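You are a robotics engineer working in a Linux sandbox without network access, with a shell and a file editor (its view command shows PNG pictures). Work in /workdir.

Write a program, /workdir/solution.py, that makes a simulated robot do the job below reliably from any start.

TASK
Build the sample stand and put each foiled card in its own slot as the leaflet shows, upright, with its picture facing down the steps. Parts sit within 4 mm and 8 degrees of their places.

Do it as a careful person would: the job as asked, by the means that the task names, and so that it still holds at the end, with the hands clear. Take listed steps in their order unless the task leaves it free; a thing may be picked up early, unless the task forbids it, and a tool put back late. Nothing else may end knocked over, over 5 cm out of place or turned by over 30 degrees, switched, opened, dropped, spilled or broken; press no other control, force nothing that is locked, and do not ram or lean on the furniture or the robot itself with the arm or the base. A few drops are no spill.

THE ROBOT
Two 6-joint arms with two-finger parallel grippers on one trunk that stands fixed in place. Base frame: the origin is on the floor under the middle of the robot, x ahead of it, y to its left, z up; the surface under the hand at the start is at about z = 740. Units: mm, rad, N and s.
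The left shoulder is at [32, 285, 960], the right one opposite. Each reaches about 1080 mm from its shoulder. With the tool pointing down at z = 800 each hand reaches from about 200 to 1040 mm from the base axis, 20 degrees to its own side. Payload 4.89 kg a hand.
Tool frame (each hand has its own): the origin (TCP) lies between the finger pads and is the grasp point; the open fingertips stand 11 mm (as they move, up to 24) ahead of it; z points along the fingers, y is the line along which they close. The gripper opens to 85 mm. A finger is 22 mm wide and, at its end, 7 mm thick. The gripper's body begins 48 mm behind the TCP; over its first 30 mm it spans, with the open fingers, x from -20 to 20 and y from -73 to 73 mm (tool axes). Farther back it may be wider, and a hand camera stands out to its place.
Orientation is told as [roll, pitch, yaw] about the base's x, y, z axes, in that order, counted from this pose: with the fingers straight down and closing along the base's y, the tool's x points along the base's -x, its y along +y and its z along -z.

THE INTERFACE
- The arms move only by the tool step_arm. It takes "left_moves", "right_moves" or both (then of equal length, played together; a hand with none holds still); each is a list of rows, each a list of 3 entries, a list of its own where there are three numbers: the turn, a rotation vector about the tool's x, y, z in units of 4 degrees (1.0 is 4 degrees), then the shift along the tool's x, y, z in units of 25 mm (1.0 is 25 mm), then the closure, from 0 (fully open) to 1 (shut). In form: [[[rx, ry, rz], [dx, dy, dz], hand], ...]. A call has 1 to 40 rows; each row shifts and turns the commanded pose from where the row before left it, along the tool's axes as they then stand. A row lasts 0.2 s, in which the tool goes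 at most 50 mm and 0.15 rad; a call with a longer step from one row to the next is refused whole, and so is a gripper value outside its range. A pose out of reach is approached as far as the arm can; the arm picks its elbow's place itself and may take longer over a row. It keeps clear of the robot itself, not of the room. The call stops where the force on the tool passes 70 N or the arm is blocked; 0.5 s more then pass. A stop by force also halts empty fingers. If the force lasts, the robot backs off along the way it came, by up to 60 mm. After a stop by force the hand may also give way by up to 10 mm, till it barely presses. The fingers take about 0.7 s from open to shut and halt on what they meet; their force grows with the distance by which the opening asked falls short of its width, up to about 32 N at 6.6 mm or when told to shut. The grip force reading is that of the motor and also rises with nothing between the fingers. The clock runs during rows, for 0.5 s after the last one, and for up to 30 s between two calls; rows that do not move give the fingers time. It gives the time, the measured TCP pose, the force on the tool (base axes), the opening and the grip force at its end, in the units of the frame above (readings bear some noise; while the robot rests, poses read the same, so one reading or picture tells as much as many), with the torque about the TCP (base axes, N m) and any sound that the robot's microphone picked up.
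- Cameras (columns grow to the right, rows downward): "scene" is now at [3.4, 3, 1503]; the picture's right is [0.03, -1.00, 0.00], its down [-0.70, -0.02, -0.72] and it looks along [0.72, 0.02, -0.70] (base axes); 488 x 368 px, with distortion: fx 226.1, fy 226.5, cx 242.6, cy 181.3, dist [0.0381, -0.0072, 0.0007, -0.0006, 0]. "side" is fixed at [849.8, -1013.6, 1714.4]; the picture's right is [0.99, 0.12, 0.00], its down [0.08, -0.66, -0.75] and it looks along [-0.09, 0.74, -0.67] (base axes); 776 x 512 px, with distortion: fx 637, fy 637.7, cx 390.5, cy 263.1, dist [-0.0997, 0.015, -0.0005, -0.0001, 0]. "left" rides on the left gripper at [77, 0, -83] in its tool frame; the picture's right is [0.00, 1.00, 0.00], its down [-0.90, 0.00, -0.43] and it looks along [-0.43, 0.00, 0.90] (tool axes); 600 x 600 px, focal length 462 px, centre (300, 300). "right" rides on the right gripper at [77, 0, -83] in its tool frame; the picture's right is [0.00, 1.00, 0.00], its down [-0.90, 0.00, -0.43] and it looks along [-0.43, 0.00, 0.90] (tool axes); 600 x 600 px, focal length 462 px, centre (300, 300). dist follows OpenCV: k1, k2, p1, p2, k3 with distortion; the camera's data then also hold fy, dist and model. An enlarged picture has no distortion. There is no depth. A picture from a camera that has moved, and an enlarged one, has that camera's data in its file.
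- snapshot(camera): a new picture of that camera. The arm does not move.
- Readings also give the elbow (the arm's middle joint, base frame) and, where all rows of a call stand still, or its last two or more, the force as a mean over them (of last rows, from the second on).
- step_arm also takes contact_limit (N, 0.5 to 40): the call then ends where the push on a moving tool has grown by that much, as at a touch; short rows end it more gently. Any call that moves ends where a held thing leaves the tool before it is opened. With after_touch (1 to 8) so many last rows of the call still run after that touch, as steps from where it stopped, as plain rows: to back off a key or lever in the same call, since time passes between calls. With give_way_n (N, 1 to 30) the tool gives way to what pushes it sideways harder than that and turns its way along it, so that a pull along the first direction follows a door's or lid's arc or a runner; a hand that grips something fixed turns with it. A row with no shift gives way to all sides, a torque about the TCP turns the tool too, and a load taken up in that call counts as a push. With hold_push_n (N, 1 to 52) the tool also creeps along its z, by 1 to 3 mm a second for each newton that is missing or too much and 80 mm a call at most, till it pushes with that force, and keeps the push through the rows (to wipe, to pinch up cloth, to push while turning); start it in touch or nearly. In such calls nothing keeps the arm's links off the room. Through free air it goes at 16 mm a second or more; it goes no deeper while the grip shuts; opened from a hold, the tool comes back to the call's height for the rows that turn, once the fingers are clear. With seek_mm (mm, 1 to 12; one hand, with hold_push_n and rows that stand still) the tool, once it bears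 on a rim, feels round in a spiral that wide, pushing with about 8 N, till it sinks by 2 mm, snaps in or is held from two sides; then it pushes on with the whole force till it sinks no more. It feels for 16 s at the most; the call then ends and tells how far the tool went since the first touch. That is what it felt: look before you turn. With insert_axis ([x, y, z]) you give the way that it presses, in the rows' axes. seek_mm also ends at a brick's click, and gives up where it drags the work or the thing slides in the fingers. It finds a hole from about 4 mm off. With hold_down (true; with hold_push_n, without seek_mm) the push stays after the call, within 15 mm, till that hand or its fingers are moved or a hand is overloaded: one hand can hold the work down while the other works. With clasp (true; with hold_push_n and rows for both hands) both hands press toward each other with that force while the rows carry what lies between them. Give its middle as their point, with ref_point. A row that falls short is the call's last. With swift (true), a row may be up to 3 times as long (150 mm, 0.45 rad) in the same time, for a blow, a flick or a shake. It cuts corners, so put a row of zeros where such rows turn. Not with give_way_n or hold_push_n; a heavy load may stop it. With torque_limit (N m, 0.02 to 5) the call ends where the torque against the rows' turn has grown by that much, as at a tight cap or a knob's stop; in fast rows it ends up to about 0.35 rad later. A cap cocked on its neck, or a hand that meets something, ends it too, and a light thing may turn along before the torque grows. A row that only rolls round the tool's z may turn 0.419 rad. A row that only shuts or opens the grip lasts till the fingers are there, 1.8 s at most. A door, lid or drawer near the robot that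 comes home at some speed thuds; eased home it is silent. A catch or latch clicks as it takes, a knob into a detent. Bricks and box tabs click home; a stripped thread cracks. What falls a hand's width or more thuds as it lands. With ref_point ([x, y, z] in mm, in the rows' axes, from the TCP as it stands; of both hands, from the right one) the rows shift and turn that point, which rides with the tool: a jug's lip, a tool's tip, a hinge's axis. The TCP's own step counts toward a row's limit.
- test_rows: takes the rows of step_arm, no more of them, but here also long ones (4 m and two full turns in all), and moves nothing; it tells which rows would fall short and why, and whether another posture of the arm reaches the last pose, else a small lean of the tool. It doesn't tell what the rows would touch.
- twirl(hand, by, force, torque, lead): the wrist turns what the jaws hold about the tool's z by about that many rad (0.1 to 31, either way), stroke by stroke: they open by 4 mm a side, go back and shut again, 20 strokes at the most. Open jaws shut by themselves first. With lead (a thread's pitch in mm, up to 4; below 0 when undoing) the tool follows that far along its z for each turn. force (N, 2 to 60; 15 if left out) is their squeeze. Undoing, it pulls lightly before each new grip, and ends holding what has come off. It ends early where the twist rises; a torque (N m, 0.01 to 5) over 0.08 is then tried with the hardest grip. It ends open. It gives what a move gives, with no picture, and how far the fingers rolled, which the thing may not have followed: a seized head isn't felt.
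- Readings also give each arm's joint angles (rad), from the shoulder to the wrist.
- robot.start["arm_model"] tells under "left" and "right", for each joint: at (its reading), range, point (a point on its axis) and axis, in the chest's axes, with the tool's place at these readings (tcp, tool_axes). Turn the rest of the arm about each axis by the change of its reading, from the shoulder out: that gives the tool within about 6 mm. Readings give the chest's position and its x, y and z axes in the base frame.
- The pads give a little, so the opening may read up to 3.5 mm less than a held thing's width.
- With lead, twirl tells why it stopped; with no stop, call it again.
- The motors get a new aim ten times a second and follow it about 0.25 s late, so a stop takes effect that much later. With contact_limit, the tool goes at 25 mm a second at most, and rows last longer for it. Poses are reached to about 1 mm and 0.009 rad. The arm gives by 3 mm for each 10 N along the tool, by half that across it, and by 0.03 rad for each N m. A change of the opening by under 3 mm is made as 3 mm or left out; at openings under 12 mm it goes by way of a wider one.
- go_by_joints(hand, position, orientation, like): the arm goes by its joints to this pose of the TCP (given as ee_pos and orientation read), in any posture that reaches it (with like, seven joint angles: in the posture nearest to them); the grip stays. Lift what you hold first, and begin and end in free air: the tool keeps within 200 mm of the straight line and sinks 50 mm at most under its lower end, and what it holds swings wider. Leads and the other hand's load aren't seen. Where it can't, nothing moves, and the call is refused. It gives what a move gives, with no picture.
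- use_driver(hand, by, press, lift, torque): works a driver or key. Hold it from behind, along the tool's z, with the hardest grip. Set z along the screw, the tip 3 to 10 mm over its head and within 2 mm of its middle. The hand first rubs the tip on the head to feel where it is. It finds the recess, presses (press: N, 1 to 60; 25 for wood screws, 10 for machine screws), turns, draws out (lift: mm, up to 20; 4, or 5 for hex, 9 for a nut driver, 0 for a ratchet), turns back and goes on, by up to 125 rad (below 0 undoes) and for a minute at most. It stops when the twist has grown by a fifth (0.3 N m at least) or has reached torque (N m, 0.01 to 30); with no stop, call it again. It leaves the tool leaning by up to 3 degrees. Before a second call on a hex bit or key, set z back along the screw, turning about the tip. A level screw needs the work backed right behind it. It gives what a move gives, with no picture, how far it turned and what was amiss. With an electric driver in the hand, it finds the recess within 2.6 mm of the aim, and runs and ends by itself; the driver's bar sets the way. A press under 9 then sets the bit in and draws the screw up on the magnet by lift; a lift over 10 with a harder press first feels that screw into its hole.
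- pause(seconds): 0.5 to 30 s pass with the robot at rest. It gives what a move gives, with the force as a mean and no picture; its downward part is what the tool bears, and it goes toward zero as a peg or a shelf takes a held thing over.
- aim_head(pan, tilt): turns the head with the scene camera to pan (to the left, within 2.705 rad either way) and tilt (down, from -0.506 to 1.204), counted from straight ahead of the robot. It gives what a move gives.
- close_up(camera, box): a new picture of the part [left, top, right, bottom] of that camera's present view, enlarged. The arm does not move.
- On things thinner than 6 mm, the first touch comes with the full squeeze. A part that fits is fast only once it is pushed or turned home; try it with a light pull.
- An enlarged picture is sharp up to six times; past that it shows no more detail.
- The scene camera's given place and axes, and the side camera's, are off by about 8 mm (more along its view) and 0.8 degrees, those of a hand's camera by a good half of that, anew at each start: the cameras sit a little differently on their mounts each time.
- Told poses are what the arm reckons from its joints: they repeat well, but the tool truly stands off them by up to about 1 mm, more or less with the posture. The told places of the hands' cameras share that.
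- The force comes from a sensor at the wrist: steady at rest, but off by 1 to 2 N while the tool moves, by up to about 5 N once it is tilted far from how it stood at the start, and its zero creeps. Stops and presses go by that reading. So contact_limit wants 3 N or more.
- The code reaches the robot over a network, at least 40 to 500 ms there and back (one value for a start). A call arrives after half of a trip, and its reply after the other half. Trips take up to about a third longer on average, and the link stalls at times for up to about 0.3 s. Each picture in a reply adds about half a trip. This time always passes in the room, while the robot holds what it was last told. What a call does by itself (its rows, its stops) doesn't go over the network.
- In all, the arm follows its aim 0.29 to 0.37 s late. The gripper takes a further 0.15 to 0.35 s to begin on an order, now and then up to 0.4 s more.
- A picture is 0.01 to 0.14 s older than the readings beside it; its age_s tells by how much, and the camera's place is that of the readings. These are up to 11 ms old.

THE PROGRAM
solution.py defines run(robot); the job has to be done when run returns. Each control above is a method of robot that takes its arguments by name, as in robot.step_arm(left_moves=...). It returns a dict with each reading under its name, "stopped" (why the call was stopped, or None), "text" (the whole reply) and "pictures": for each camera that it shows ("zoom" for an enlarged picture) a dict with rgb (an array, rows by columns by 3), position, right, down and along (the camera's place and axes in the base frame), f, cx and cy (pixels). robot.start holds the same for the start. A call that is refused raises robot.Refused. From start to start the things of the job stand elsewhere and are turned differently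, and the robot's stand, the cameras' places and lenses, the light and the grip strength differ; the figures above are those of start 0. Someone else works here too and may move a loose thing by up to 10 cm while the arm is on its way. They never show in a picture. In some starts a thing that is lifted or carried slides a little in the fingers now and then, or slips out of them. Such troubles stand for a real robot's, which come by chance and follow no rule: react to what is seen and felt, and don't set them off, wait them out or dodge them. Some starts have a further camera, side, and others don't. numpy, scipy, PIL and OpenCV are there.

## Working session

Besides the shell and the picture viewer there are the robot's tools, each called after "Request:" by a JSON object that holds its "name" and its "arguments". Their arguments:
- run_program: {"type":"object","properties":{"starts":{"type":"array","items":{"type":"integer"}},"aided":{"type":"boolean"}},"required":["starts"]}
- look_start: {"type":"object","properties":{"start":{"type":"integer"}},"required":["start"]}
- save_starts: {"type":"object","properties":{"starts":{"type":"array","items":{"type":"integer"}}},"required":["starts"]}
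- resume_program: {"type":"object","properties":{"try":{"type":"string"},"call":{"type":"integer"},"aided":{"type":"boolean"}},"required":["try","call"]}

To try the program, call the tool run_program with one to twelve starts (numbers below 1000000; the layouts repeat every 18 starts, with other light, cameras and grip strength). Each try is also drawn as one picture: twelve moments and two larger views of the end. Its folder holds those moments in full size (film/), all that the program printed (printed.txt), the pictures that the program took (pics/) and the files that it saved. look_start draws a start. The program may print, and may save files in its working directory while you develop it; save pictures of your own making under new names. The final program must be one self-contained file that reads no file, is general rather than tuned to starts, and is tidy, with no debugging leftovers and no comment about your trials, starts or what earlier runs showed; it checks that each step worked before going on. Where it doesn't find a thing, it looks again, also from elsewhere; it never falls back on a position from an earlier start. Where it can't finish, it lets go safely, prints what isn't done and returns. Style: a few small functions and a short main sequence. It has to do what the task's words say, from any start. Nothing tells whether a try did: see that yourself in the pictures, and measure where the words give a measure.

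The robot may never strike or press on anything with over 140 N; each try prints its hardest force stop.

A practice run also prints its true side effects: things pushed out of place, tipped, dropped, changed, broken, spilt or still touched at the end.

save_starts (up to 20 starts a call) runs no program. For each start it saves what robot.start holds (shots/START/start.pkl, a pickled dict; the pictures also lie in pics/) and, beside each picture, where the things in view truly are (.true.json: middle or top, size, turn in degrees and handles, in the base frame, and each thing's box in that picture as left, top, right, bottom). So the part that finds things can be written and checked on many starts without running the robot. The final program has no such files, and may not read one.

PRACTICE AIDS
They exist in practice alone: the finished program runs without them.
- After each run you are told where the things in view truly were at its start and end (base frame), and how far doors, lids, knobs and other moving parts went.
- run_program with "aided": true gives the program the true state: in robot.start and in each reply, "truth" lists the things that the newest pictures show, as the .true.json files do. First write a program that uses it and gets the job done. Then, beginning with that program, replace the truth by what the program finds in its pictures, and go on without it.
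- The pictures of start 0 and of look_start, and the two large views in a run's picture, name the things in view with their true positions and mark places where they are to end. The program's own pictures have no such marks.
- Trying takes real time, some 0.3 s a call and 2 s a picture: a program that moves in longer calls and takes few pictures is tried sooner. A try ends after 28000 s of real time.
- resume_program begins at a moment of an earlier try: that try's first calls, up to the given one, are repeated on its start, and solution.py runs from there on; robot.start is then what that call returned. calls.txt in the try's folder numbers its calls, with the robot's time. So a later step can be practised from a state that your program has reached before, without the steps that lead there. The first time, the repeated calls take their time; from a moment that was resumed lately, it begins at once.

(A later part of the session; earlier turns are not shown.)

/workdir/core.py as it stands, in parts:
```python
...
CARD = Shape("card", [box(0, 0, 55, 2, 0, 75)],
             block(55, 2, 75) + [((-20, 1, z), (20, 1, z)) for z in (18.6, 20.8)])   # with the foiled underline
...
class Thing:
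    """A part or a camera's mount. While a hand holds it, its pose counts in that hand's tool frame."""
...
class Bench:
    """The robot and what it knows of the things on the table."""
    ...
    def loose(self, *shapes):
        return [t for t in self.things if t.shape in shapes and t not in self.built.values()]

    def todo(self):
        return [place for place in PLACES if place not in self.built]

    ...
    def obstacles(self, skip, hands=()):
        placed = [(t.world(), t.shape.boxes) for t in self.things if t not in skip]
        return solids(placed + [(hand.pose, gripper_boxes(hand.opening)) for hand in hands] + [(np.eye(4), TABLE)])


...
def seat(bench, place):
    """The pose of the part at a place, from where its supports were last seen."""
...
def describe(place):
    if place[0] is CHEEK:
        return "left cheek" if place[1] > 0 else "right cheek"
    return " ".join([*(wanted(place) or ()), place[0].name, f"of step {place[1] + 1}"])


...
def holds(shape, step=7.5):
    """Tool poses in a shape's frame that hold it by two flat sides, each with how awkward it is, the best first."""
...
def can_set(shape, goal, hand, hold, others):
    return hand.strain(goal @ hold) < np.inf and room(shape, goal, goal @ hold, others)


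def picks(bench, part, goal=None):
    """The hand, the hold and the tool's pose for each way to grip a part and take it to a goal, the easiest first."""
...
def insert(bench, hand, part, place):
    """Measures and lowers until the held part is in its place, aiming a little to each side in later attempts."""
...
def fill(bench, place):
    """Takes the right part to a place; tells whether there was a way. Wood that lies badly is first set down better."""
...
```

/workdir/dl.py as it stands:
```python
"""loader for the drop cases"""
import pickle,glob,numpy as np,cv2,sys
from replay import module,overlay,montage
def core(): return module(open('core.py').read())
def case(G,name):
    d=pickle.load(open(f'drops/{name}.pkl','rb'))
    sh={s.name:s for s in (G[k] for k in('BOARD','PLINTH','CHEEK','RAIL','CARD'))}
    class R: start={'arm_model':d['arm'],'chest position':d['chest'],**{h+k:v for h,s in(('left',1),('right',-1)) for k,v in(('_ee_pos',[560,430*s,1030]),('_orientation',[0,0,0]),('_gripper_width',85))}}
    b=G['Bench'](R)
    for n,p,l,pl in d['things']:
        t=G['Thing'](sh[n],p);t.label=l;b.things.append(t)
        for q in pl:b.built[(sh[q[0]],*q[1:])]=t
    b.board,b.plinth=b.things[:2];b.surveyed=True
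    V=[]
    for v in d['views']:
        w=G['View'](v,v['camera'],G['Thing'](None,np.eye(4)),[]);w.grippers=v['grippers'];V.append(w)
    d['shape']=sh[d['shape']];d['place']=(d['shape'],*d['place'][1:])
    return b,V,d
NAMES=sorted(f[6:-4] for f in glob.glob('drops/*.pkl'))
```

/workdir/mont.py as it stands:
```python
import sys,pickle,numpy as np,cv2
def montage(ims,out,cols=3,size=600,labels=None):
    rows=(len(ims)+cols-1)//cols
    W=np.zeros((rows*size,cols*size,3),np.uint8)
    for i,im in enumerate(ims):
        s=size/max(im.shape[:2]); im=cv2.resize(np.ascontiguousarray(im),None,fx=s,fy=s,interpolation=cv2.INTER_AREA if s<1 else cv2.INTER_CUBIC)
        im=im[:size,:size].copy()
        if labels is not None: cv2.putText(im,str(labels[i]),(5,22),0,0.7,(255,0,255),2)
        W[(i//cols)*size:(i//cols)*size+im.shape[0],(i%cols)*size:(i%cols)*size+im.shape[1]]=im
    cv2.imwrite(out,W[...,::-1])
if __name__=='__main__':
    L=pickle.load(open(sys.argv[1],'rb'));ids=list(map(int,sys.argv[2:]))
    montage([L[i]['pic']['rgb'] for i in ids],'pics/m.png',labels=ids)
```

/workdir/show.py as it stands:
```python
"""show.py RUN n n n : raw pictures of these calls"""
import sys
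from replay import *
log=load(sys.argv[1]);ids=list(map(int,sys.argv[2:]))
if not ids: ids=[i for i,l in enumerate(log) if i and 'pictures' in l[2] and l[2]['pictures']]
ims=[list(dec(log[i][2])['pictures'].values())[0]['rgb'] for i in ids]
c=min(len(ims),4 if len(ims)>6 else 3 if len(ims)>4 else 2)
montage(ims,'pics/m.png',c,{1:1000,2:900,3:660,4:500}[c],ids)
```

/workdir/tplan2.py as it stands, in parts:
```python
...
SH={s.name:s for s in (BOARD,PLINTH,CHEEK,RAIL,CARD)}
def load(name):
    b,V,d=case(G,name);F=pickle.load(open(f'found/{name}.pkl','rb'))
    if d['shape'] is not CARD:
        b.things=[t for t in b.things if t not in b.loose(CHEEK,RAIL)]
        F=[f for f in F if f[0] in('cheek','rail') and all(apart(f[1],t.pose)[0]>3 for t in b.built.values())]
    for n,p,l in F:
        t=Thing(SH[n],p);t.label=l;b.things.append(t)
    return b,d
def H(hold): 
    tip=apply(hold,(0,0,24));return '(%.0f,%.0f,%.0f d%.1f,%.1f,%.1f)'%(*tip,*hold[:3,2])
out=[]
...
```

```bash
cd /workdir && cat replay.py; cat tplan2.py; cat mkstate.py; cat resumehook.py; ls drops found
```

```text
"""replay.py RUN [fit numbers to draw]: runs core.py on the recorded replies"""
import sys,pickle,glob,numpy as np,cv2
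from mont import montage
class End(BaseException): pass
def load(run):
    log=pickle.load(open(glob.glob(f'runs/{run}*/log.pkl')[0],'rb'))
    return log
def dec(r):
    r=dict(r)
    if 'pictures' in r: r['pictures']={c:{**p,'rgb':cv2.imdecode(p['rgb'],1)} for c,p in r['pictures'].items()}
    return r
class Replay:
    Refused=ValueError
    def __init__(s,log,stop=10**9): s.all=log;s.log=[log[0]];s.start=dec(log[0][2]);s.stop=stop
    def __getattr__(s,name):
        def call(**k):
            i=len(s.log)
            if i>=len(s.all) or i>s.stop or s.all[i][0]!=name: print('replay ends at',i,name);raise End
            s.log.append(s.all[i]);return dec(s.all[i][2])
        return call
def module(src=None):
    G={};exec(compile(src or open('core.py').read()+open('devhook.py').read(),'core','exec'),G);return G
def overlay(G,view,things,show=None,k=1.5):
    im=cv2.resize(view.rgb.astype(np.uint8),None,fx=k,fy=k,interpolation=cv2.INTER_CUBIC)
    sight=G['clear_edges'](view,things)
    for t in things:
        if len(sight[t])==0 or (show is not None and t not in show):continue
        _,px,_=G['edge_lines'](view,t,sight[t]);m=G['match_edges'](view,t,sight[t],0)
        ok=set(m[0][abs(G['edge_terms'](view,t,m,[])[0])<1])
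        for i,u in zip(sight[t],px):
            cv2.circle(im,tuple((((u+.5)*k-.5)*16).astype(int).tolist()),14,(0,255,0) if i in ok else (255,0,0),-1,cv2.LINE_AA,4)
    return im
if __name__=='__main__':
    own='-own' in sys.argv
    args=[a for a in sys.argv[1:] if a!='-own']
    G=module(open(glob.glob(f'runs/{args[0]}*/solution.py')[0]).read() if own else None);want=list(map(int,args[1:]));ims={}
    rb=Replay(load(args[0]),max(want) if want else 10**9);G['_cur'][0]=rb
    def hook(views,things,loose,anchors,out):
        n=len(rb.log)-1
        if n in want: ims[n]=[overlay(G,v,things,list(out)) for v in views]
    G['_FITHOOK'][0]=hook
    try:G['_run'](rb)
    except End:pass
    finally:
        if ims: montage([i for n in ims for i in ims[n]],'pics/m.png',min(3,sum(map(len,ims.values()))),660,[n for n in ims for i in ims[n]])
"""plans the rest of the job on the drop cases, without the robot"""
from dl import *
import time
G=core();globals().update({k:v for k,v in G.items() if not k.startswith('__')})
np.set_printoptions(precision=2,suppress=True,linewidth=150)
SH={s.name:s for s in (BOARD,PLINTH,CHEEK,RAIL,CARD)}
def load(name):
    b,V,d=case(G,name);F=pickle.load(open(f'found/{name}.pkl','rb'))
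    if d['shape'] is not CARD:
        b.things=[t for t in b.things if t not in b.loose(CHEEK,RAIL)]
        F=[f for f in F if f[0] in('cheek','rail') and all(apart(f[1],t.pose)[0]>3 for t in b.built.values())]
    for n,p,l in F:
        t=Thing(SH[n],p);t.label=l;b.things.append(t)
    return b,d
def H(hold): 
    tip=apply(hold,(0,0,24));return '(%.0f,%.0f,%.0f d%.1f,%.1f,%.1f)'%(*tip,*hold[:3,2])
out=[]
def pk(bench,part,hand,hold,tool):
    odd=hold[2,2]>-0.7 or tool[2,2]>-0.7 or not level(bench,part) or apply(hold,(0,0,24))[2]>40
    out.append('%s:%s'%(part.shape.name[:2],hand.name[0])+(H(hold)+'tilt%.0f'%np.degrees(np.arccos(-tool[2,2])) if odd else ''))
    part.pose=part.grasped=inv(hold);part.holder=hand
def sd(bench,part,spot): out.append('[stage %.0f %.0f]'%tuple(spot[:2,3]));part.pose=spot;part.holder=None
def sp(bench,part,place): part.pose=seat(bench,place);part.holder=None;bench.built[place]=part;out.append('|')
def ho(bench,part,taker,hold): out.append('HO'+taker.name[0]+H(hold));part.pose=part.grasped=inv(hold);part.holder=taker
G.update(pick=pk,set_down=sd,seat_part=sp,hand_over=ho)
if __name__=='__main__':
  for name in [n for n in NAMES if len(sys.argv)<2 or any(n.startswith(a) for a in sys.argv[1:])]:
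    b,d=load(name);out.clear();t0=time.time()
    try:
      while todo:=b.todo():
        if todo[0][0] is CARD and d['shape'] is not CARD: break
        if not any(fill(b,p) for p in todo if p[0] is todo[0][0]): out.append('LEFT '+str([describe(p) for p in todo[:3]]));break
    except Trouble as t: out.append('TROUBLE '+str(t))
    print(name,' '.join(out),'%.0fs'%(time.time()-t0),flush=True)
"""mkstate.py RUN N [exp file]: solution.py that resumes with the bench state after call N"""
import sys,base64,io,contextlib
from replay import *
def state(run,N):
    d=glob.glob(f'runs/{run}*')[0]
    G=module(open(d+'/solution.py').read());log=load(run)
    off=G['_pick_state'](log[0][2])['N'] if '_STATES' in G else 0
    rb=Replay(log,N-off);G['_cur'][0]=rb;B=[]
    init=G['Bench'].__init__
    def grab(s,r): init(s,r);B.append(s)
    G['Bench'].__init__=grab
    with contextlib.redirect_stdout(io.StringIO()):
        try:G['_run'](rb)
        except End:pass
    b=B[0];assert len(rb.log)-1==N-off,len(rb.log)
    T=lambda t:dict(shape=t.shape.name,pose=t.pose,holder=t.holder.name if t.holder else None,pivot=t.pivot,label=t.label,origin=t.origin,grasped=t.grasped)
    st=rb.start;sc={k:v for k,v in st['pictures']['scene'].items() if k!='rgb'};sc['shape']=st['pictures']['scene']['rgb'].shape
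    return dict(N=N,t=[l[2]['t'] for l in rb.log if 't' in l[2]][-1],at=np.r_[b.left.pose[:3,3],b.right.pose[:3,3]],things=[T(t) for t in b.things],built={(p[0].name,*p[1:]):b.things.index(t) for p,t in b.built.items()},head=b.head,
        mounts=[h.mount.pose for h in b.hands],closures=[h.closure for h in b.hands],scene=sc,start={k:st[k] for k in('arm_model','chest position')})
def cached(run,N):
    import os
    f=f'states/{run}_{N}.pkl';os.makedirs('states',exist_ok=True)
    if not os.path.exists(f): pickle.dump(state(run,int(N)),open(f,'wb'))
    return pickle.load(open(f,'rb'))
if __name__=='__main__':
    S=[cached(*a.split(':')) for a in sys.argv[1:] if ':' in a]
    for s in S: print(s['N'],'t',s['t'],'built',len(s['built']),'held',[t['shape'] for t in s['things'] if t['holder']])
    src=open('core.py').read()+open('devhook.py').read()+'\n_STATES = _pickle.loads(%r)\n'%pickle.dumps(S)+open('resumehook.py').read()
    for a in sys.argv[1:]:
        if a.endswith('.py'): src+=open(a).read()
    open('solution.py','w').write(src)
_init = Bench.__init__
def _pick_state(start):
    return min(_STATES, key=lambda s: norm(s['at'] - np.r_[start['left_ee_pos'], start['right_ee_pos']]) + 0.1 * abs(s['t'] - start['t']))
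def _resume(self, robot):
    _STATE = _pick_state(robot.start); print('RESUMED', _STATE['N'], _STATE['t'], robot.start['t'])
    sc = dict(_STATE['scene']); sc['rgb'] = np.zeros(sc.pop('shape'), np.uint8)
    robot.start = {**robot.start, **_STATE['start'], 'pictures': {'scene': sc}}
    _init(self, robot)
    shapes = {s.name: s for s in (BOARD, PLINTH, CHEEK, RAIL, CARD)}
    for d in _STATE['things']:
        t = Thing(shapes[d['shape']], d['pose'], getattr(self, d['holder']) if d['holder'] else None)
        t.pivot, t.label, t.origin, t.grasped = d['pivot'] if d['pivot'].ndim == 2 else np.eye(4), d['label'], d['origin'], d['grasped']
        self.things.append(t)
    self.board, self.plinth = self.things[:2]
    self.built = {(shapes[p[0]], *p[1:]): self.things[i] for p, i in _STATE['built'].items()}
    self.head, self.surveyed = _STATE['head'], True
    for h, m, c in zip(self.hands, _STATE['mounts'], _STATE['closures']): h.mount.pose, h.closure = m, c
    self.focus = max(self.hands, key=lambda h: apart(h.pose, h.home)[0]).pose[:2, 3]
Bench.__init__ = _resume
drops:
013_0.pkl
013_1.pkl
013_2.pkl
014_0.pkl
014_1.pkl
014_2.pkl
015_0.pkl
015_1.pkl
016_0.pkl
016_1.pkl
016_2.pkl
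017_0.pkl
017_1.pkl
018_0.pkl
018_1.pkl
018_2.pkl
019_0.pkl
019_1.pkl
020_0.pkl

found:
013_0.pkl
013_1.pkl
013_2.pkl
014_0.pkl
014_1.pkl
014_2.pkl
015_0.pkl
015_1.pkl
016_0.pkl
016_1.pkl
016_2.pkl
017_0.pkl
017_1.pkl
018_0.pkl
018_1.pkl
018_2.pkl
019_0.pkl
019_1.pkl
020_0.pkl
```

```bash
cd /workdir && timeout 560 python3 replay.py 024_start3017 126 > /dev/null 2>&1; echo done
```

```text
done
```

View /workdir/pics/m.png

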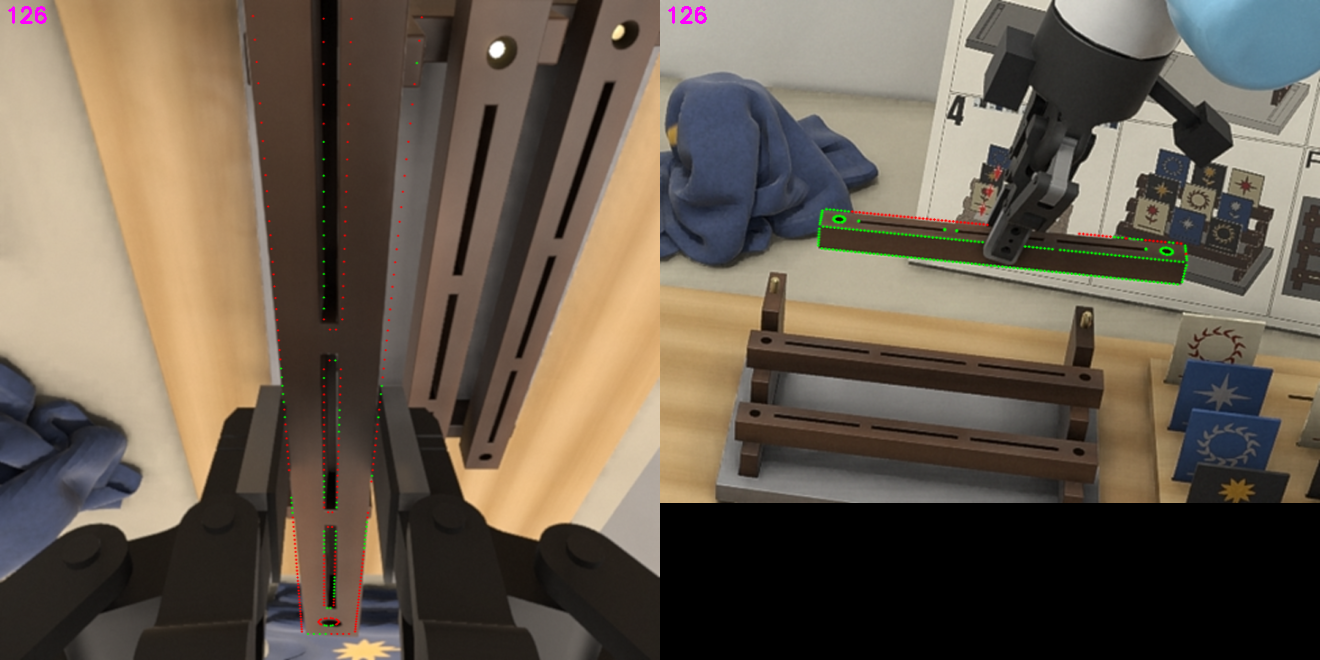

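```bash
cd /workdir && cat dl.py; grep -n "thud" runs/024_start3020/printed.txt runs/024_start3017/printed.txt; grep -n "Setback\|AGAIN card ('cream', 'star')" runs/024_start3020/printed.txt | cut -c1-150; sed -n 380,392p runs/024_start3020/calls.txt | cut -c1-150; sed -n 256,264p runs/024_start3017/calls.txt | cut -c1-150; grep -n -B6 -A3 "not in the grip" runs/024_start3017/printed.txt | cut -c1-200
```

```text
"""loader for the drop cases"""
import pickle,glob,numpy as np,cv2,sys
from replay import module,overlay,montage
def core(): return module(open('core.py').read())
def case(G,name):
    d=pickle.load(open(f'drops/{name}.pkl','rb'))
    sh={s.name:s for s in (G[k] for k in('BOARD','PLINTH','CHEEK','RAIL','CARD'))}
    class R: start={'arm_model':d['arm'],'chest position':d['chest'],**{h+k:v for h,s in(('left',1),('right',-1)) for k,v in(('_ee_pos',[560,430*s,1030]),('_orientation',[0,0,0]),('_gripper_width',85))}}
    b=G['Bench'](R)
    for n,p,l,pl in d['things']:
        t=G['Thing'](sh[n],p);t.label=l;b.things.append(t)
        for q in pl:b.built[(sh[q[0]],*q[1:])]=t
    b.board,b.plinth=b.things[:2];b.surveyed=True
    V=[]
    for v in d['views']:
        w=G['View'](v,v['camera'],G['Thing'](None,np.eye(4)),[]);w.grippers=v['grippers'];V.append(w)
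    d['shape']=sh[d['shape']];d['place']=(d['shape'],*d['place'][1:])
    return b,V,d
NAMES=sorted(f[6:-4] for f in glob.glob('drops/*.pkl'))
runs/024_start3020/printed.txt:426:   #385 heard: thud
runs/024_start3017/printed.txt:224:   #260 heard: thud
176:Setback: the right hand was stopped: stopped in row 6 (right hand): the held thing left the tool; the commanded pose is now the measured one.
183:AGAIN card ('cream', 'star') [ 903.58 -333.56  788.51] normal [-1.    0.01 -0.01] up [-0.01  0.    1.  ]
427:Setback: the right hand was stopped: stopped in row 13 (right hand): the held thing left the tool; the commanded pose is now the measured one.
441:AGAIN card ('cream', 'star') [ 903.64 -261.75  791.94] normal [-1.   -0.    0.08] up [ 0.   -1.   -0.01]
443:Setback: the cream star card of step 3 is not in sight or out of reach.
454:AGAIN card ('cream', 'star') [ 903.69 -261.7   792.16] normal [-1.   -0.    0.08] up [ 0. -1. -0.]
456:Setback: the cream star card of step 3 is not in sight or out of reach.
467:AGAIN card ('cream', 'star') [ 903.77 -261.46  791.51] normal [-1.    0.    0.08] up [-0. -1.  0.]
469:Setback: the cream star card of step 3 is not in sight or out of reach.
380 738.7 s snapshot
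381 740.3 s step_arm
382 745.3 s step_arm
383 746.9 s step_arm
384 748.9 s step_arm
385 752.0 s step_arm
386 753.6 s step_arm
387 755.8 s step_arm
388 760.2 s step_arm
389 765.3 s step_arm
390 765.4 s snapshot
391 769.8 s step_arm
392 769.9 s close_up
256 503.9 s step_arm
257 508.8 s step_arm
258 510.4 s step_arm
259 512.2 s step_arm
260 515.0 s step_arm
261 516.4 s step_arm
262 518.4 s step_arm
263 522.5 s step_arm
264 527.8 s step_arm
374-   #414 fit(2 views) card 0.79 d=0.18 0.38 0.30 -0.22 0.02 0.16 | rail 0.86 d=-0.03 -0.18 -0.17 -0.03 -0.05 -0.05 | cam 0.00 d=0.02 0.01 -0.07 0.02 0.05 0.01
375-   SEATED cream star card of step 3 True 0.81 mm 0.20 deg [856.39 -59.   886.89]
376-PLAN card ('blue', 'star') [ 787.78 -173.63  785.84] right tool z [-0.57  0.5  -0.65] x [0.33 0.87 0.37] tips [-0.  0. 67.] dir [-0.87  0.   -0.5 ] spare 12
377-   #417 fit(1 views) card 0.89 d=0.46 0.01 0.14 0.18 -0.04 -0.83
378-   #419 feel went [ -8.9  45.5 -53.1] left 1.32 F [-1.2, -1.1, 0.2] T [0.12, -0.08, -0.12] 
379-   #420 grip 0 -> 0.0  31.7 N  F [-1.2, -1.0, 0.3]
380:Setback: the card is not in the grip.
381-   #421 grip 10 -> 9.9  0.1 N  F [-1.1, -1.1, 0.4]
382-   #427 fit(2 views) plinth 0.88 d=-0.18 -0.20 -0.10 0.06 0.00 0.05 | 0.88 0.95 0.92 0.92 0.92 0.87 0.99 0.95 0.96 0.92 0.98 0.99 0.74
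383-   SEATED cream flower card of step 1 True 2.99 mm 2.94 deg [770.98  68.17 835.17]
```

```bash
cd /workdir && grep -n "AGAIN card ('blue', 'star')" runs/024_start3017/printed.txt | cut -c1-150; awk '$1>=260 && $1<=290 && $4!="step_arm"' runs/024_start3017/calls.txt | tr '\n' ';'; echo; awk '$1>=415 && $1<=445 && $4!="step_arm"' runs/024_start3017/calls.txt | tr '\n' ';'; (timeout 570 python3 mkstate.py 024_start3020:445 > /tmp/a.txt 2>&1 &) ; python3 show.py 024_start3017 274 276 278 417 434 436
```

```text
142:AGAIN card ('blue', 'star') [ 852.7  -197.03  789.13] normal [-1.   -0.    0.01] up [0.01 0.   1.  ]
171:AGAIN card ('blue', 'star') [ 852.78 -197.15  789.48] normal [-1.   -0.    0.01] up [ 0.01 -0.    1.  ]
263:AGAIN card ('blue', 'star') [ 787.74 -211.13  785.91] normal [-0.75  0.    0.66] up [-0. -1.  0.]
394:AGAIN card ('blue', 'star') [ 774.83 -207.51  765.69] normal [-0.   -0.01  1.  ] up [ 0.01 -1.   -0.01]
425:AGAIN card ('blue', 'star') [ 774.07 -207.48  765.46] normal [-0.02 -0.01  1.  ] up [ 0.   -1.   -0.01]
438:AGAIN card ('blue', 'star') [ 773.64 -207.41  765.98] normal [-0.02 -0.    1.  ] up [-0. -1. -0.]
451:AGAIN card ('blue', 'star') [ 773.74 -207.34  765.74] normal [-0.02  0.    1.  ] up [ 0. -1.  0.]
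265 527.9 s snapshot;267 532.3 s close_up;269 536.1 s snapshot;271 538.2 s snapshot;273 542.4 s snapshot;275 546.5 s snapshot;277 550.7 s snapshot;279 554.9 s snapshot;281 559.2 s close_up;282 559.3 s close_up;284 594.4 s snapshot;290 606.5 s snapshot;
417 807.9 s snapshot;425 831.7 s snapshot;427 836.1 s close_up;429 839.9 s snapshot;431 842.0 s snapshot;433 846.2 s snapshot;435 850.4 s snapshot;437 854.6 s snapshot;439 858.8 s snapshot;441 862.8 s close_up;442 862.9 s close_up;444 873.7 s snapshot;Traceback (most recent call last):
  File "/workdir/show.py", line 6, in <module>
    ims=[list(dec(log[i][2])['pictures'].values())[0]['rgb'] for i in ids]
         ~~~~~~~~~~~~~~~~~~~~~~~~~~~~~~~~~~~~~~~~~^^^
IndexError: list index out of range
```

```bash
cd /workdir && python3 show.py 024_start3017 269 273 279 417 429 435
```

```text
(no output)
```

View /workdir/pics/m.png

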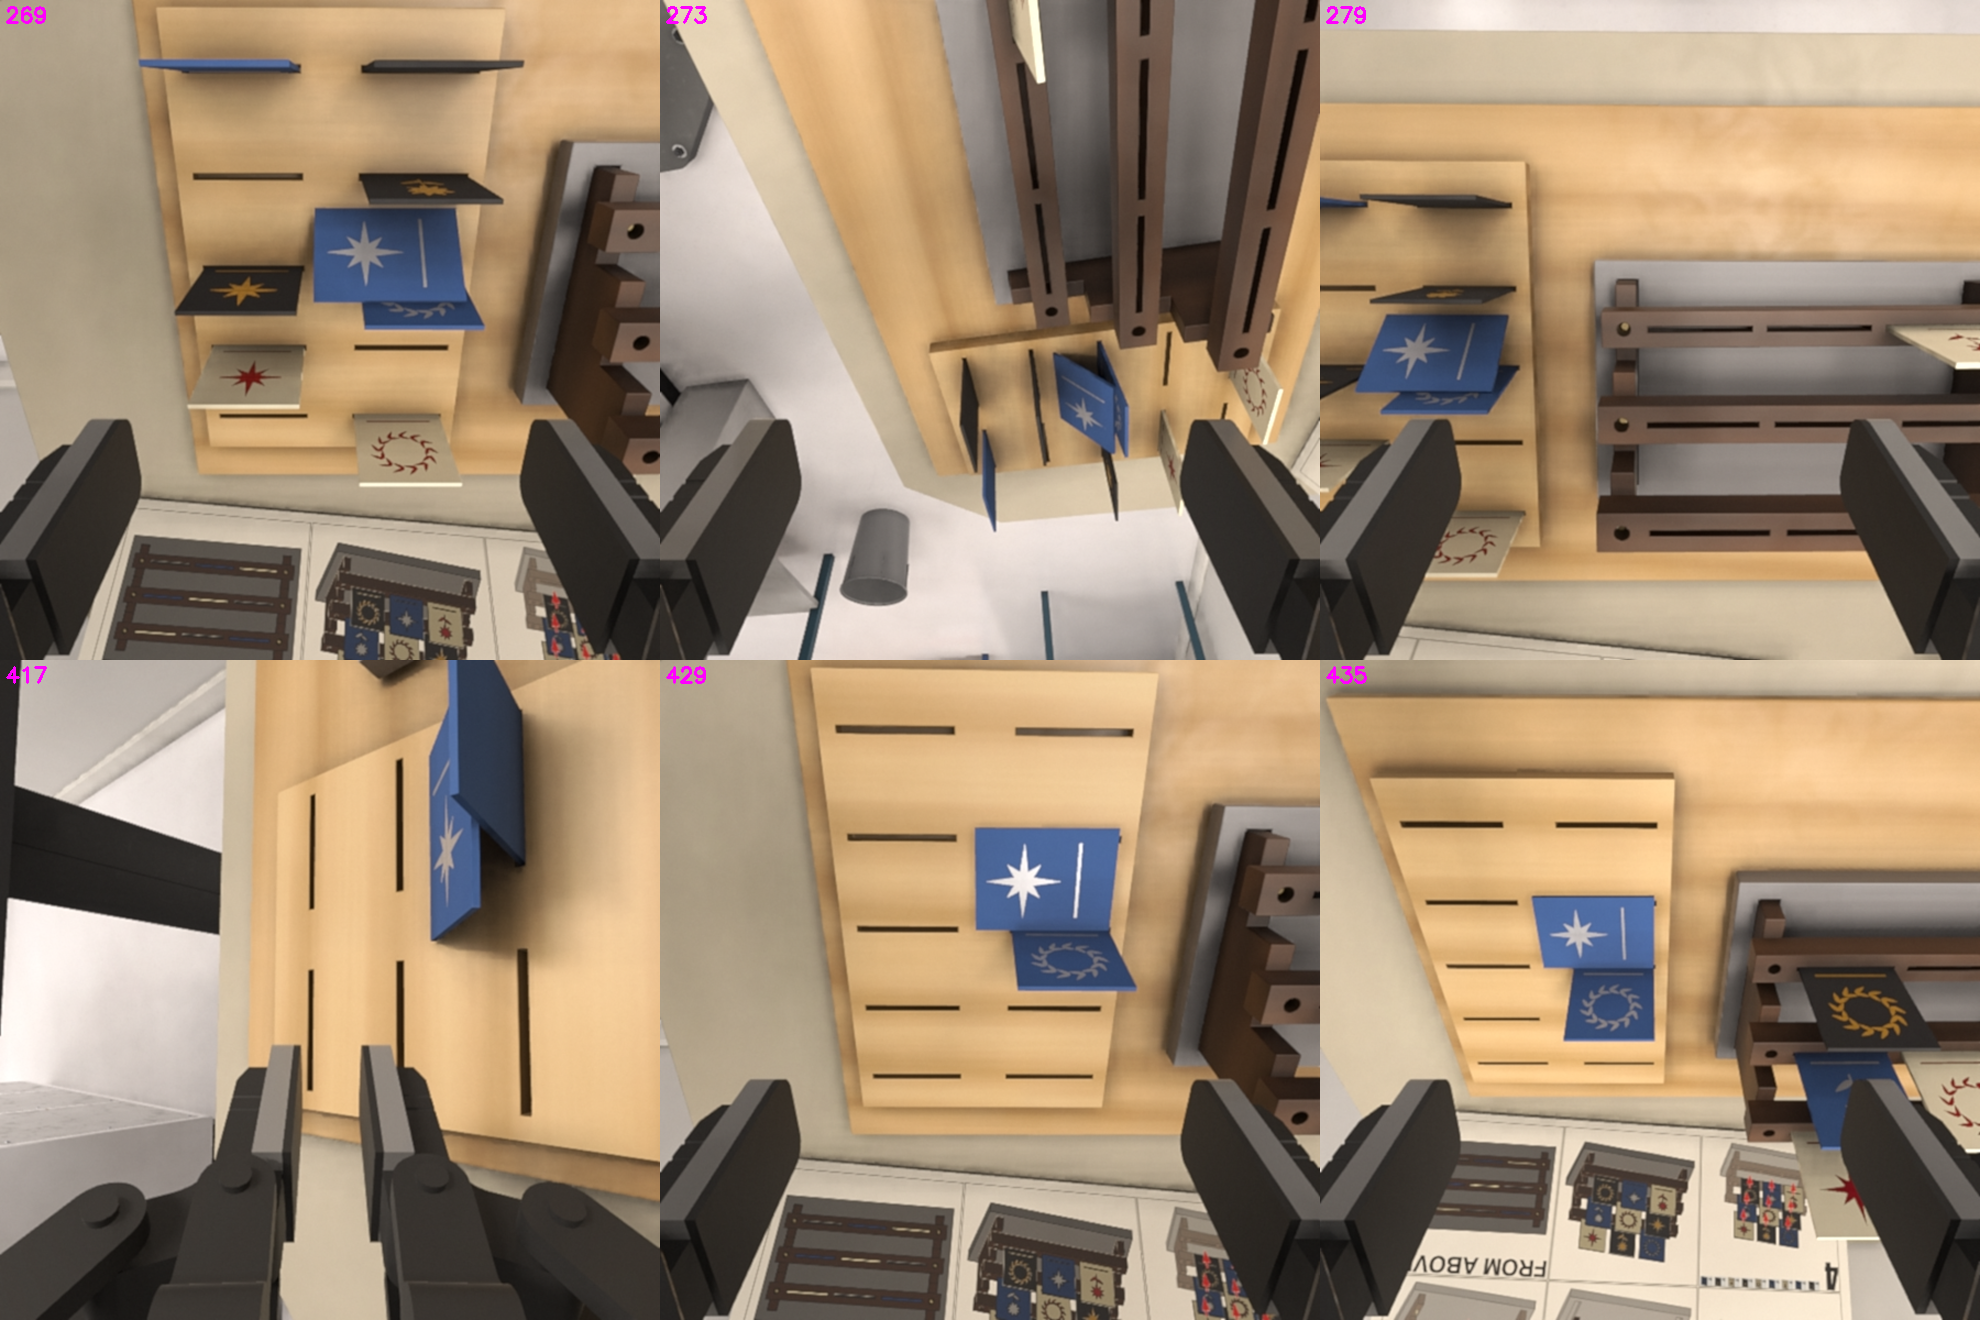

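```bash
cd /workdir && cat /tmp/a.txt; cat tlist.py; python3 tlist.py 2>&1 | cut -c1-200 | head -50; cat exp_drop.py
```

```text
from dl import *
G=core();globals().update({k:v for k,v in G.items() if not k.startswith('__')})
np.set_printoptions(precision=2,suppress=True,linewidth=170)
for name in NAMES:
    b,V,d=case(G,name);F=pickle.load(open(f'found/{name}.pkl','rb'))
    for n,p,l in F:
        sh={'card':CARD,'rail':RAIL,'cheek':CHEEK}.get(n)
        if sh is d['shape'] and (sh is CARD or apart(p,upright(b,p))[0]>1 or apart(p,upright(b,p))[1]>1):
            q=inv(b.board.pose)@p
            print(name,n,l,'mid',np.round(apply(q,sh.middle)),'normal',q[:3,1],'up',q[:3,2])
013_0 card ('cream', 'flower') mid [ -33. -190.   63.] normal [-1. -0. -0.] up [-0.    0.01  1.  ]
013_1 card ('blue', 'star') mid [-81. -69.  28.] normal [ 0.37 -0.   -0.93] up [-0.93  0.05 -0.37]
013_1 card ('cream', 'flower') mid [ -33. -190.   62.] normal [-1. -0. -0.] up [-0.  0.  1.]
013_2 card ('black', 'wreath') mid [-100. -236.   58.] normal [-1.   -0.01  0.  ] up [ 0.01 -0.78  0.63]
013_2 card ('blue', 'star') mid [-81. -69.  28.] normal [ 0.37 -0.   -0.93] up [-0.93  0.05 -0.37]
013_2 card ('cream', 'flower') mid [ -33. -189.   63.] normal [-1.   -0.01  0.  ] up [0. 0. 1.]
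014_0 card ('black', 'star') mid [   5. -194.   52.] normal [-1.    0.01 -0.  ] up [ 0.01  1.   -0.  ]
014_1 card ('cream', 'wreath') mid [  10. -109.  123.] normal [-1.    0.01  0.  ] up [-0.   -0.91  0.41]
014_1 card ('black', 'star') mid [   5. -194.   52.] normal [-1.    0.01 -0.  ] up [-0.01 -1.   -0.  ]
014_2 card ('blue', 'flower') mid [ -62. -272.   57.] normal [-0.83 -0.13  0.54] up [0.53 0.08 0.84]
014_2 card ('cream', 'wreath') mid [  10. -109.  123.] normal [-1.   -0.    0.01] up [ 0.   -0.92  0.4 ]
014_2 card ('black', 'star') mid [   5. -193.   52.] normal [ 1.   -0.01 -0.  ] up [-0.01 -1.    0.  ]
015_0 card ('cream', 'wreath') mid [   2. -203.   62.] normal [-0.98 -0.   -0.2 ] up [-0.2   0.    0.98]
015_1 card ('blue', 'flower') mid [ -28. -225.   96.] normal [-0.2   0.    0.98] up [0.98 0.04 0.2 ]
016_0 card ('blue', 'wreath') mid [  55. -133.  158.] normal [-1.    0.03 -0.01] up [-0.01  0.    1.  ]
016_1 card ('black', 'flower') mid [  35. -221.   26.] normal [-0.  0.  1.] up [ 1. -0.  0.]
016_1 card ('blue', 'wreath') mid [  55. -132.  159.] normal [-1.    0.03  0.  ] up [ 0. -0.  1.]
016_2 card ('black', 'flower') mid [  35. -221.   26.] normal [-0.    0.01  1.  ] up [ 1. -0.  0.]
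016_2 card ('blue', 'wreath') mid [  55. -132.  159.] normal [-1.    0.03  0.  ] up [ 0. -0.  1.]
017_0 cheek None mid [-57. 176.  28.] normal [ 0.   -0.35  0.94] up [ 0.28 -0.9  -0.33]
017_1 cheek None mid [-57. 176.  28.] normal [-0.   -0.35  0.94] up [ 0.28 -0.9  -0.33]
018_0 rail None mid [-25. 211.  39.] normal [ 0.55 -0.83 -0.  ] up [ 0. -0.  1.]
018_1 rail None mid [-19. 140.  22.] normal [ 0. -0. -1.] up [ 0.29 -0.96  0.  ]
018_2 rail None mid [-19. 140.  22.] normal [-0.    0.01  1.  ] up [ 0.29 -0.96  0.01]
018_2 rail None mid [ 83. 138.  38.] normal [0.82 0.58 0.05] up [ 0.04 -0.15  0.99]
019_0 cheek None mid [ 84. 331.  59.] normal [0.   1.   0.02] up [-0.   -0.02  1.  ]
019_0 cheek None mid [-51.  42.  36.] normal [ 0. -0.  1.] up [ 0.05 -1.   -0.  ]
019_1 cheek None mid [ 53. 213.  26.] normal [-0.01 -0.23  0.97] up [ 0.01 -0.97 -0.23]
019_1 cheek None mid [-51.  40.  37.] normal [0. 0. 1.] up [ 0.04 -1.    0.  ]
020_0 rail None mid [ -9. 177.  39.] normal [ 0.42 -0.91 -0.  ] up [ 0. -0.  1.]
def _round(bench, point):
    hand = bench.left if point[1] > 0 else bench.right
    st = [(*apply(turn(z=yaw), (-110, 0, 220)), yaw, 15) for yaw in (-100, 0, 100)] + [(0, 0, 220, 0, -15)]
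    views = visit(bench, hand, shift(point[0], point[1], TABLE_Z + 12), st)
    park(bench, *bench.hands)
    return views + [bench.watch(np.r_[point[:2], TABLE_Z + 40], 450)]
def _drop(bench, place, rng):
    parts = [part for part in bench.loose(place[0]) if part.label == wanted(place)]
    part = min(parts, key=lambda each: each.pose[0, 3])
    way = plan(bench, part, seat(bench, place)); hand = way[0]
    pick(bench, part, *way)
    def above(height): return shift(z=DEPTH[part.shape] + height) @ seat(bench, place) @ inv(part.pose)
    back, sag = above(0)[:2, 0], SAG[part.shape]
    goal = hand.drawn_in(shift(*40 * back / norm(back)) @ above(40 + sag / 2), 5)
    load = [(np.eye(4), gripper_boxes(hand.opening)), (part.pose, part.shape.boxes)]
    rows = hand.rows(route(hand, hand.pose, goal, load, bench.obstacles(), sag), 40)
    k = int(rng.integers(1, max(3, min(len(rows) - 3, 12))))
    hand.closure = 1 - (hand.opening + 12) / 85
    rows = rows[:k + 3]
    for r in rows[k:]: r[2] = hand.closure
    bench.step(hand, rows)
    point = part.world()[:3, 3]
    bench.things.remove(part)
    bench.move(hand, hand.drawn_in(shift(z=40) @ hand.pose))
    print('DROP', describe(place), 'row', k, 'at', point, 'call', len(_cur[0].log) - 1)
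    _DROPS.append((place, point, _round(bench, point), list(bench.things)))
_DROPS = []
def build(bench):
    rng = np.random.default_rng(int(bench.left.pose[0, 3] + bench.right.pose[1, 3] * 7 + 5000))
    todo = bench.todo()
    if todo[0][0] is not CARD: todo = [p for p in todo if p[0] is todo[0][0]]
    for place in todo[:3]:
        try: _drop(bench, place, rng)
        except Trouble as t: print('TROUBLE', t); retreat(bench)
```

```bash
cd /workdir && cat /tmp/a.txt; ls states | tr '\n' ' '; cat > tstate.py <<'EOF'
"""plans the rest of the job from cached states, without the robot"""
import tplan2 as T
from tplan2 import *
def bench_of(name):
    S=pickle.load(open(f'states/{name}.pkl','rb'))
    class R: start={**S['start'],**{h+k:v for h,s in(('left',1),('right',-1)) for k,v in(('_ee_pos',[560,430*s,1030]),('_orientation',[0,0,0]),('_gripper_width',85))}}
    b=Bench(R)
    for d in S['things']:
        t=Thing(SH[d['shape']],d['pose']);t.label=d['label'];b.things.append(t)
    b.board,b.plinth=b.things[:2];b.built={(SH[p[0]],*p[1:]):b.things[i] for p,i in S['built'].items()};b.surveyed=True
    return b
if __name__=='__main__':
  for name in sys.argv[1:]:
    b=bench_of(name);out.clear();t0=time.time()
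    try:
      while todo:=b.todo():
        if not any(fill(b,p) for p in todo if p[0] is todo[0][0]): out.append('LEFT '+str([describe(p) for p in todo[:3]]));break
    except Trouble as t: out.append('TROUBLE '+str(t))
    print(name,' '.join(out),'%.0fs'%(time.time()-t0),flush=True)
EOF
cat > /tmp/t1.py <<'EOF'
import sys;sys.path.insert(0,'/workdir')
from tstate import *
b=bench_of('024_start3020_445');part=b.loose(CARD)[0];goal=seat(b,b.todo()[0]);others=b.obstacles([part])
P=list(picks(b,part));print(len(P))
for c,h,hold,tool in P[:40]: print('%.0f'%c,h.name,H(hold),hold[1,1])
for h in b.hands:
    E=[hold for _,hold in holds(CARD) if can_set(CARD,goal,h,hold,others)]
    print(h.name,len(E),[H(e) for e in E[:40]])
EOF
python3 /tmp/t1.py
```

```text
012_start2018_272.pkl 012_start2019_204.pkl 012_start2019_25.pkl 012_start2019_26.pkl 012_start2020_71.pkl 012_start2021_141.pkl 012_start2021_73.pkl 012_start2022_240.pkl 012_start2023_25.pkl 012_start2023_26.pkl 014_start2019_212.pkl 017_start2019_34.pkl 018_start2021_99.pkl Traceback (most recent call last):
  File "/tmp/t1.py", line 3, in <module>
    b=bench_of('024_start3020_445');part=b.loose(CARD)[0];goal=seat(b,b.todo()[0]);others=b.obstacles([part])
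  File "/workdir/tstate.py", line 5, in bench_of
    S=pickle.load(open(f'states/{name}.pkl','rb'))
                  ~~~~^^^^^^^^^^^^^^^^^^^^^^^^^^^
FileNotFoundError: [Errno 2] No such file or directory: 'states/024_start3020_445.pkl'
```

```bash
cd /workdir && sleep 100; cat /tmp/a.txt; pgrep -af mkstate; ls states | grep 024; python3 /tmp/t1.py
```

```text
445 t 882.7 built 13 held []
024_start3020_445.pkl
203
15 right (-0,0,26 d-0.7,0.0,-0.7) -1.0
16 right (-0,0,35 d-0.7,0.0,-0.7) -1.0
17 right (-0,0,45 d-0.7,0.0,-0.7) -1.0
18 right (-0,0,27 d-0.8,0.0,-0.6) -0.9999999999999999
18 right (-0,0,36 d-0.8,0.0,-0.6) -0.9999999999999999
20 right (-0,0,46 d-0.8,0.0,-0.6) -0.9999999999999999
20 right (-0,0,28 d-0.9,0.0,-0.5) -1.0
21 right (-0,0,37 d-0.9,0.0,-0.5) -1.0
21 right (-0,0,57 d-0.7,0.0,-0.7) -1.0
22 right (-0,0,47 d-0.9,0.0,-0.5) -1.0
22 right (-0,0,28 d-0.9,0.0,-0.4) -1.0
23 right (-0,0,37 d-0.9,0.0,-0.4) -1.0
24 right (-0,0,58 d-0.8,0.0,-0.6) -0.9999999999999999
25 right (-0,0,47 d-0.9,0.0,-0.4) -1.0
25 right (-0,0,29 d-1.0,0.0,-0.3) -1.0
25 right (-0,0,65 d-0.7,0.0,-0.7) -1.0
26 right (-0,0,38 d-1.0,0.0,-0.3) -1.0
26 right (-0,0,59 d-0.9,0.0,-0.5) -1.0
27 right (-0,0,48 d-1.0,0.0,-0.3) -1.0
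28 right (-0,0,29 d-1.0,0.0,-0.1) -1.0
28 right (-0,0,66 d-0.8,0.0,-0.6) -0.9999999999999999
28 right (-0,0,38 d-1.0,0.0,-0.1) -1.0
29 right (-0,0,59 d-0.9,0.0,-0.4) -1.0
30 right (-0,0,48 d-1.0,0.0,-0.1) -1.0
30 right (-0,0,26 d-0.7,0.0,-0.7) 1.0
30 right (-0,0,67 d-0.9,0.0,-0.5) -1.0
31 right (-0,0,35 d-0.7,0.0,-0.7) 1.0
31 right (-0,0,60 d-1.0,0.0,-0.3) -1.0
32 right (-0,0,38 d-1.0,0.0,-0.0) -1.0
32 right (-0,0,29 d-1.0,0.0,-0.0) -1.0
32 right (-0,0,45 d-0.7,0.0,-0.7) 1.0
33 right (-0,0,67 d-0.9,0.0,-0.4) -1.0
33 right (-0,0,48 d-1.0,0.0,-0.0) -1.0
34 right (-0,0,60 d-1.0,0.0,-0.1) -1.0
35 right (-0,0,27 d-0.8,0.0,-0.6) 0.9999999999999999
35 right (-18,0,40 d-0.7,0.0,-0.7) -1.0
35 right (-0,0,68 d-1.0,0.0,-0.3) -1.0
36 right (-0,0,36 d-0.8,0.0,-0.6) 0.9999999999999999
36 right (-0,0,57 d-0.7,0.0,-0.7) 1.0
37 right (-0,0,60 d-1.0,0.0,-0.0) -1.0
left 0 []
right 98 ['(0,0,20 d0.1,0.0,-1.0)', '(0,0,29 d0.1,0.0,-1.0)', '(0,0,39 d0.1,0.0,-1.0)', '(0,-0,20 d0.1,-0.0,-1.0)', '(0,0,21 d0.3,0.0,-1.0)', '(0,-0,29 d0.1,-0.0,-1.0)', '(0,0,30 d0.3,0.0,-1.0)', '(0,-0,39 d0.1,-0.0,-1.0)', '(0,0,40 d0.3,0.0,-1.0)', '(0,0,23 d0.4,0.0,-0.9)', '(0,0,32 d0.4,0.0,-0.9)', '(0,0,42 d0.4,0.0,-0.9)', '(0,-0,21 d0.3,-0.0,-1.0)', '(0,0,24 d0.5,0.0,-0.9)', '(0,-0,30 d0.3,-0.0,-1.0)', '(0,0,33 d0.5,0.0,-0.9)', '(0,0,52 d0.3,0.0,-1.0)', '(0,-0,40 d0.3,-0.0,-1.0)', '(0,0,43 d0.5,0.0,-0.9)', '(0,0,25 d0.6,0.0,-0.8)', '(0,0,34 d0.6,0.0,-0.8)', '(0,0,54 d0.4,0.0,-0.9)', '(0,0,44 d0.6,0.0,-0.8)', '(0,-0,23 d0.4,-0.0,-0.9)', '(0,0,26 d0.7,0.0,-0.7)', '(0,0,60 d0.3,0.0,-1.0)', '(0,-0,32 d0.4,-0.0,-0.9)', '(0,0,35 d0.7,0.0,-0.7)', '(0,-0,52 d0.3,-0.0,-1.0)', '(0,0,55 d0.5,0.0,-0.9)', '(0,-0,42 d0.4,-0.0,-0.9)', '(0,0,45 d0.7,0.0,-0.7)', '(0,0,62 d0.4,0.0,-0.9)', '(0,0,56 d0.6,0.0,-0.8)', '(0,-0,24 d0.5,-0.0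,-0.9)', '(0,-0,60 d0.3,-0.0,-1.0)', '(0,0,63 d0.5,0.0,-0.9)', '(0,-0,33 d0.5,-0.0,-0.9)', '(0,-0,54 d0.4,-0.0,-0.9)', '(0,0,57 d0.7,0.0,-0.7)']
```

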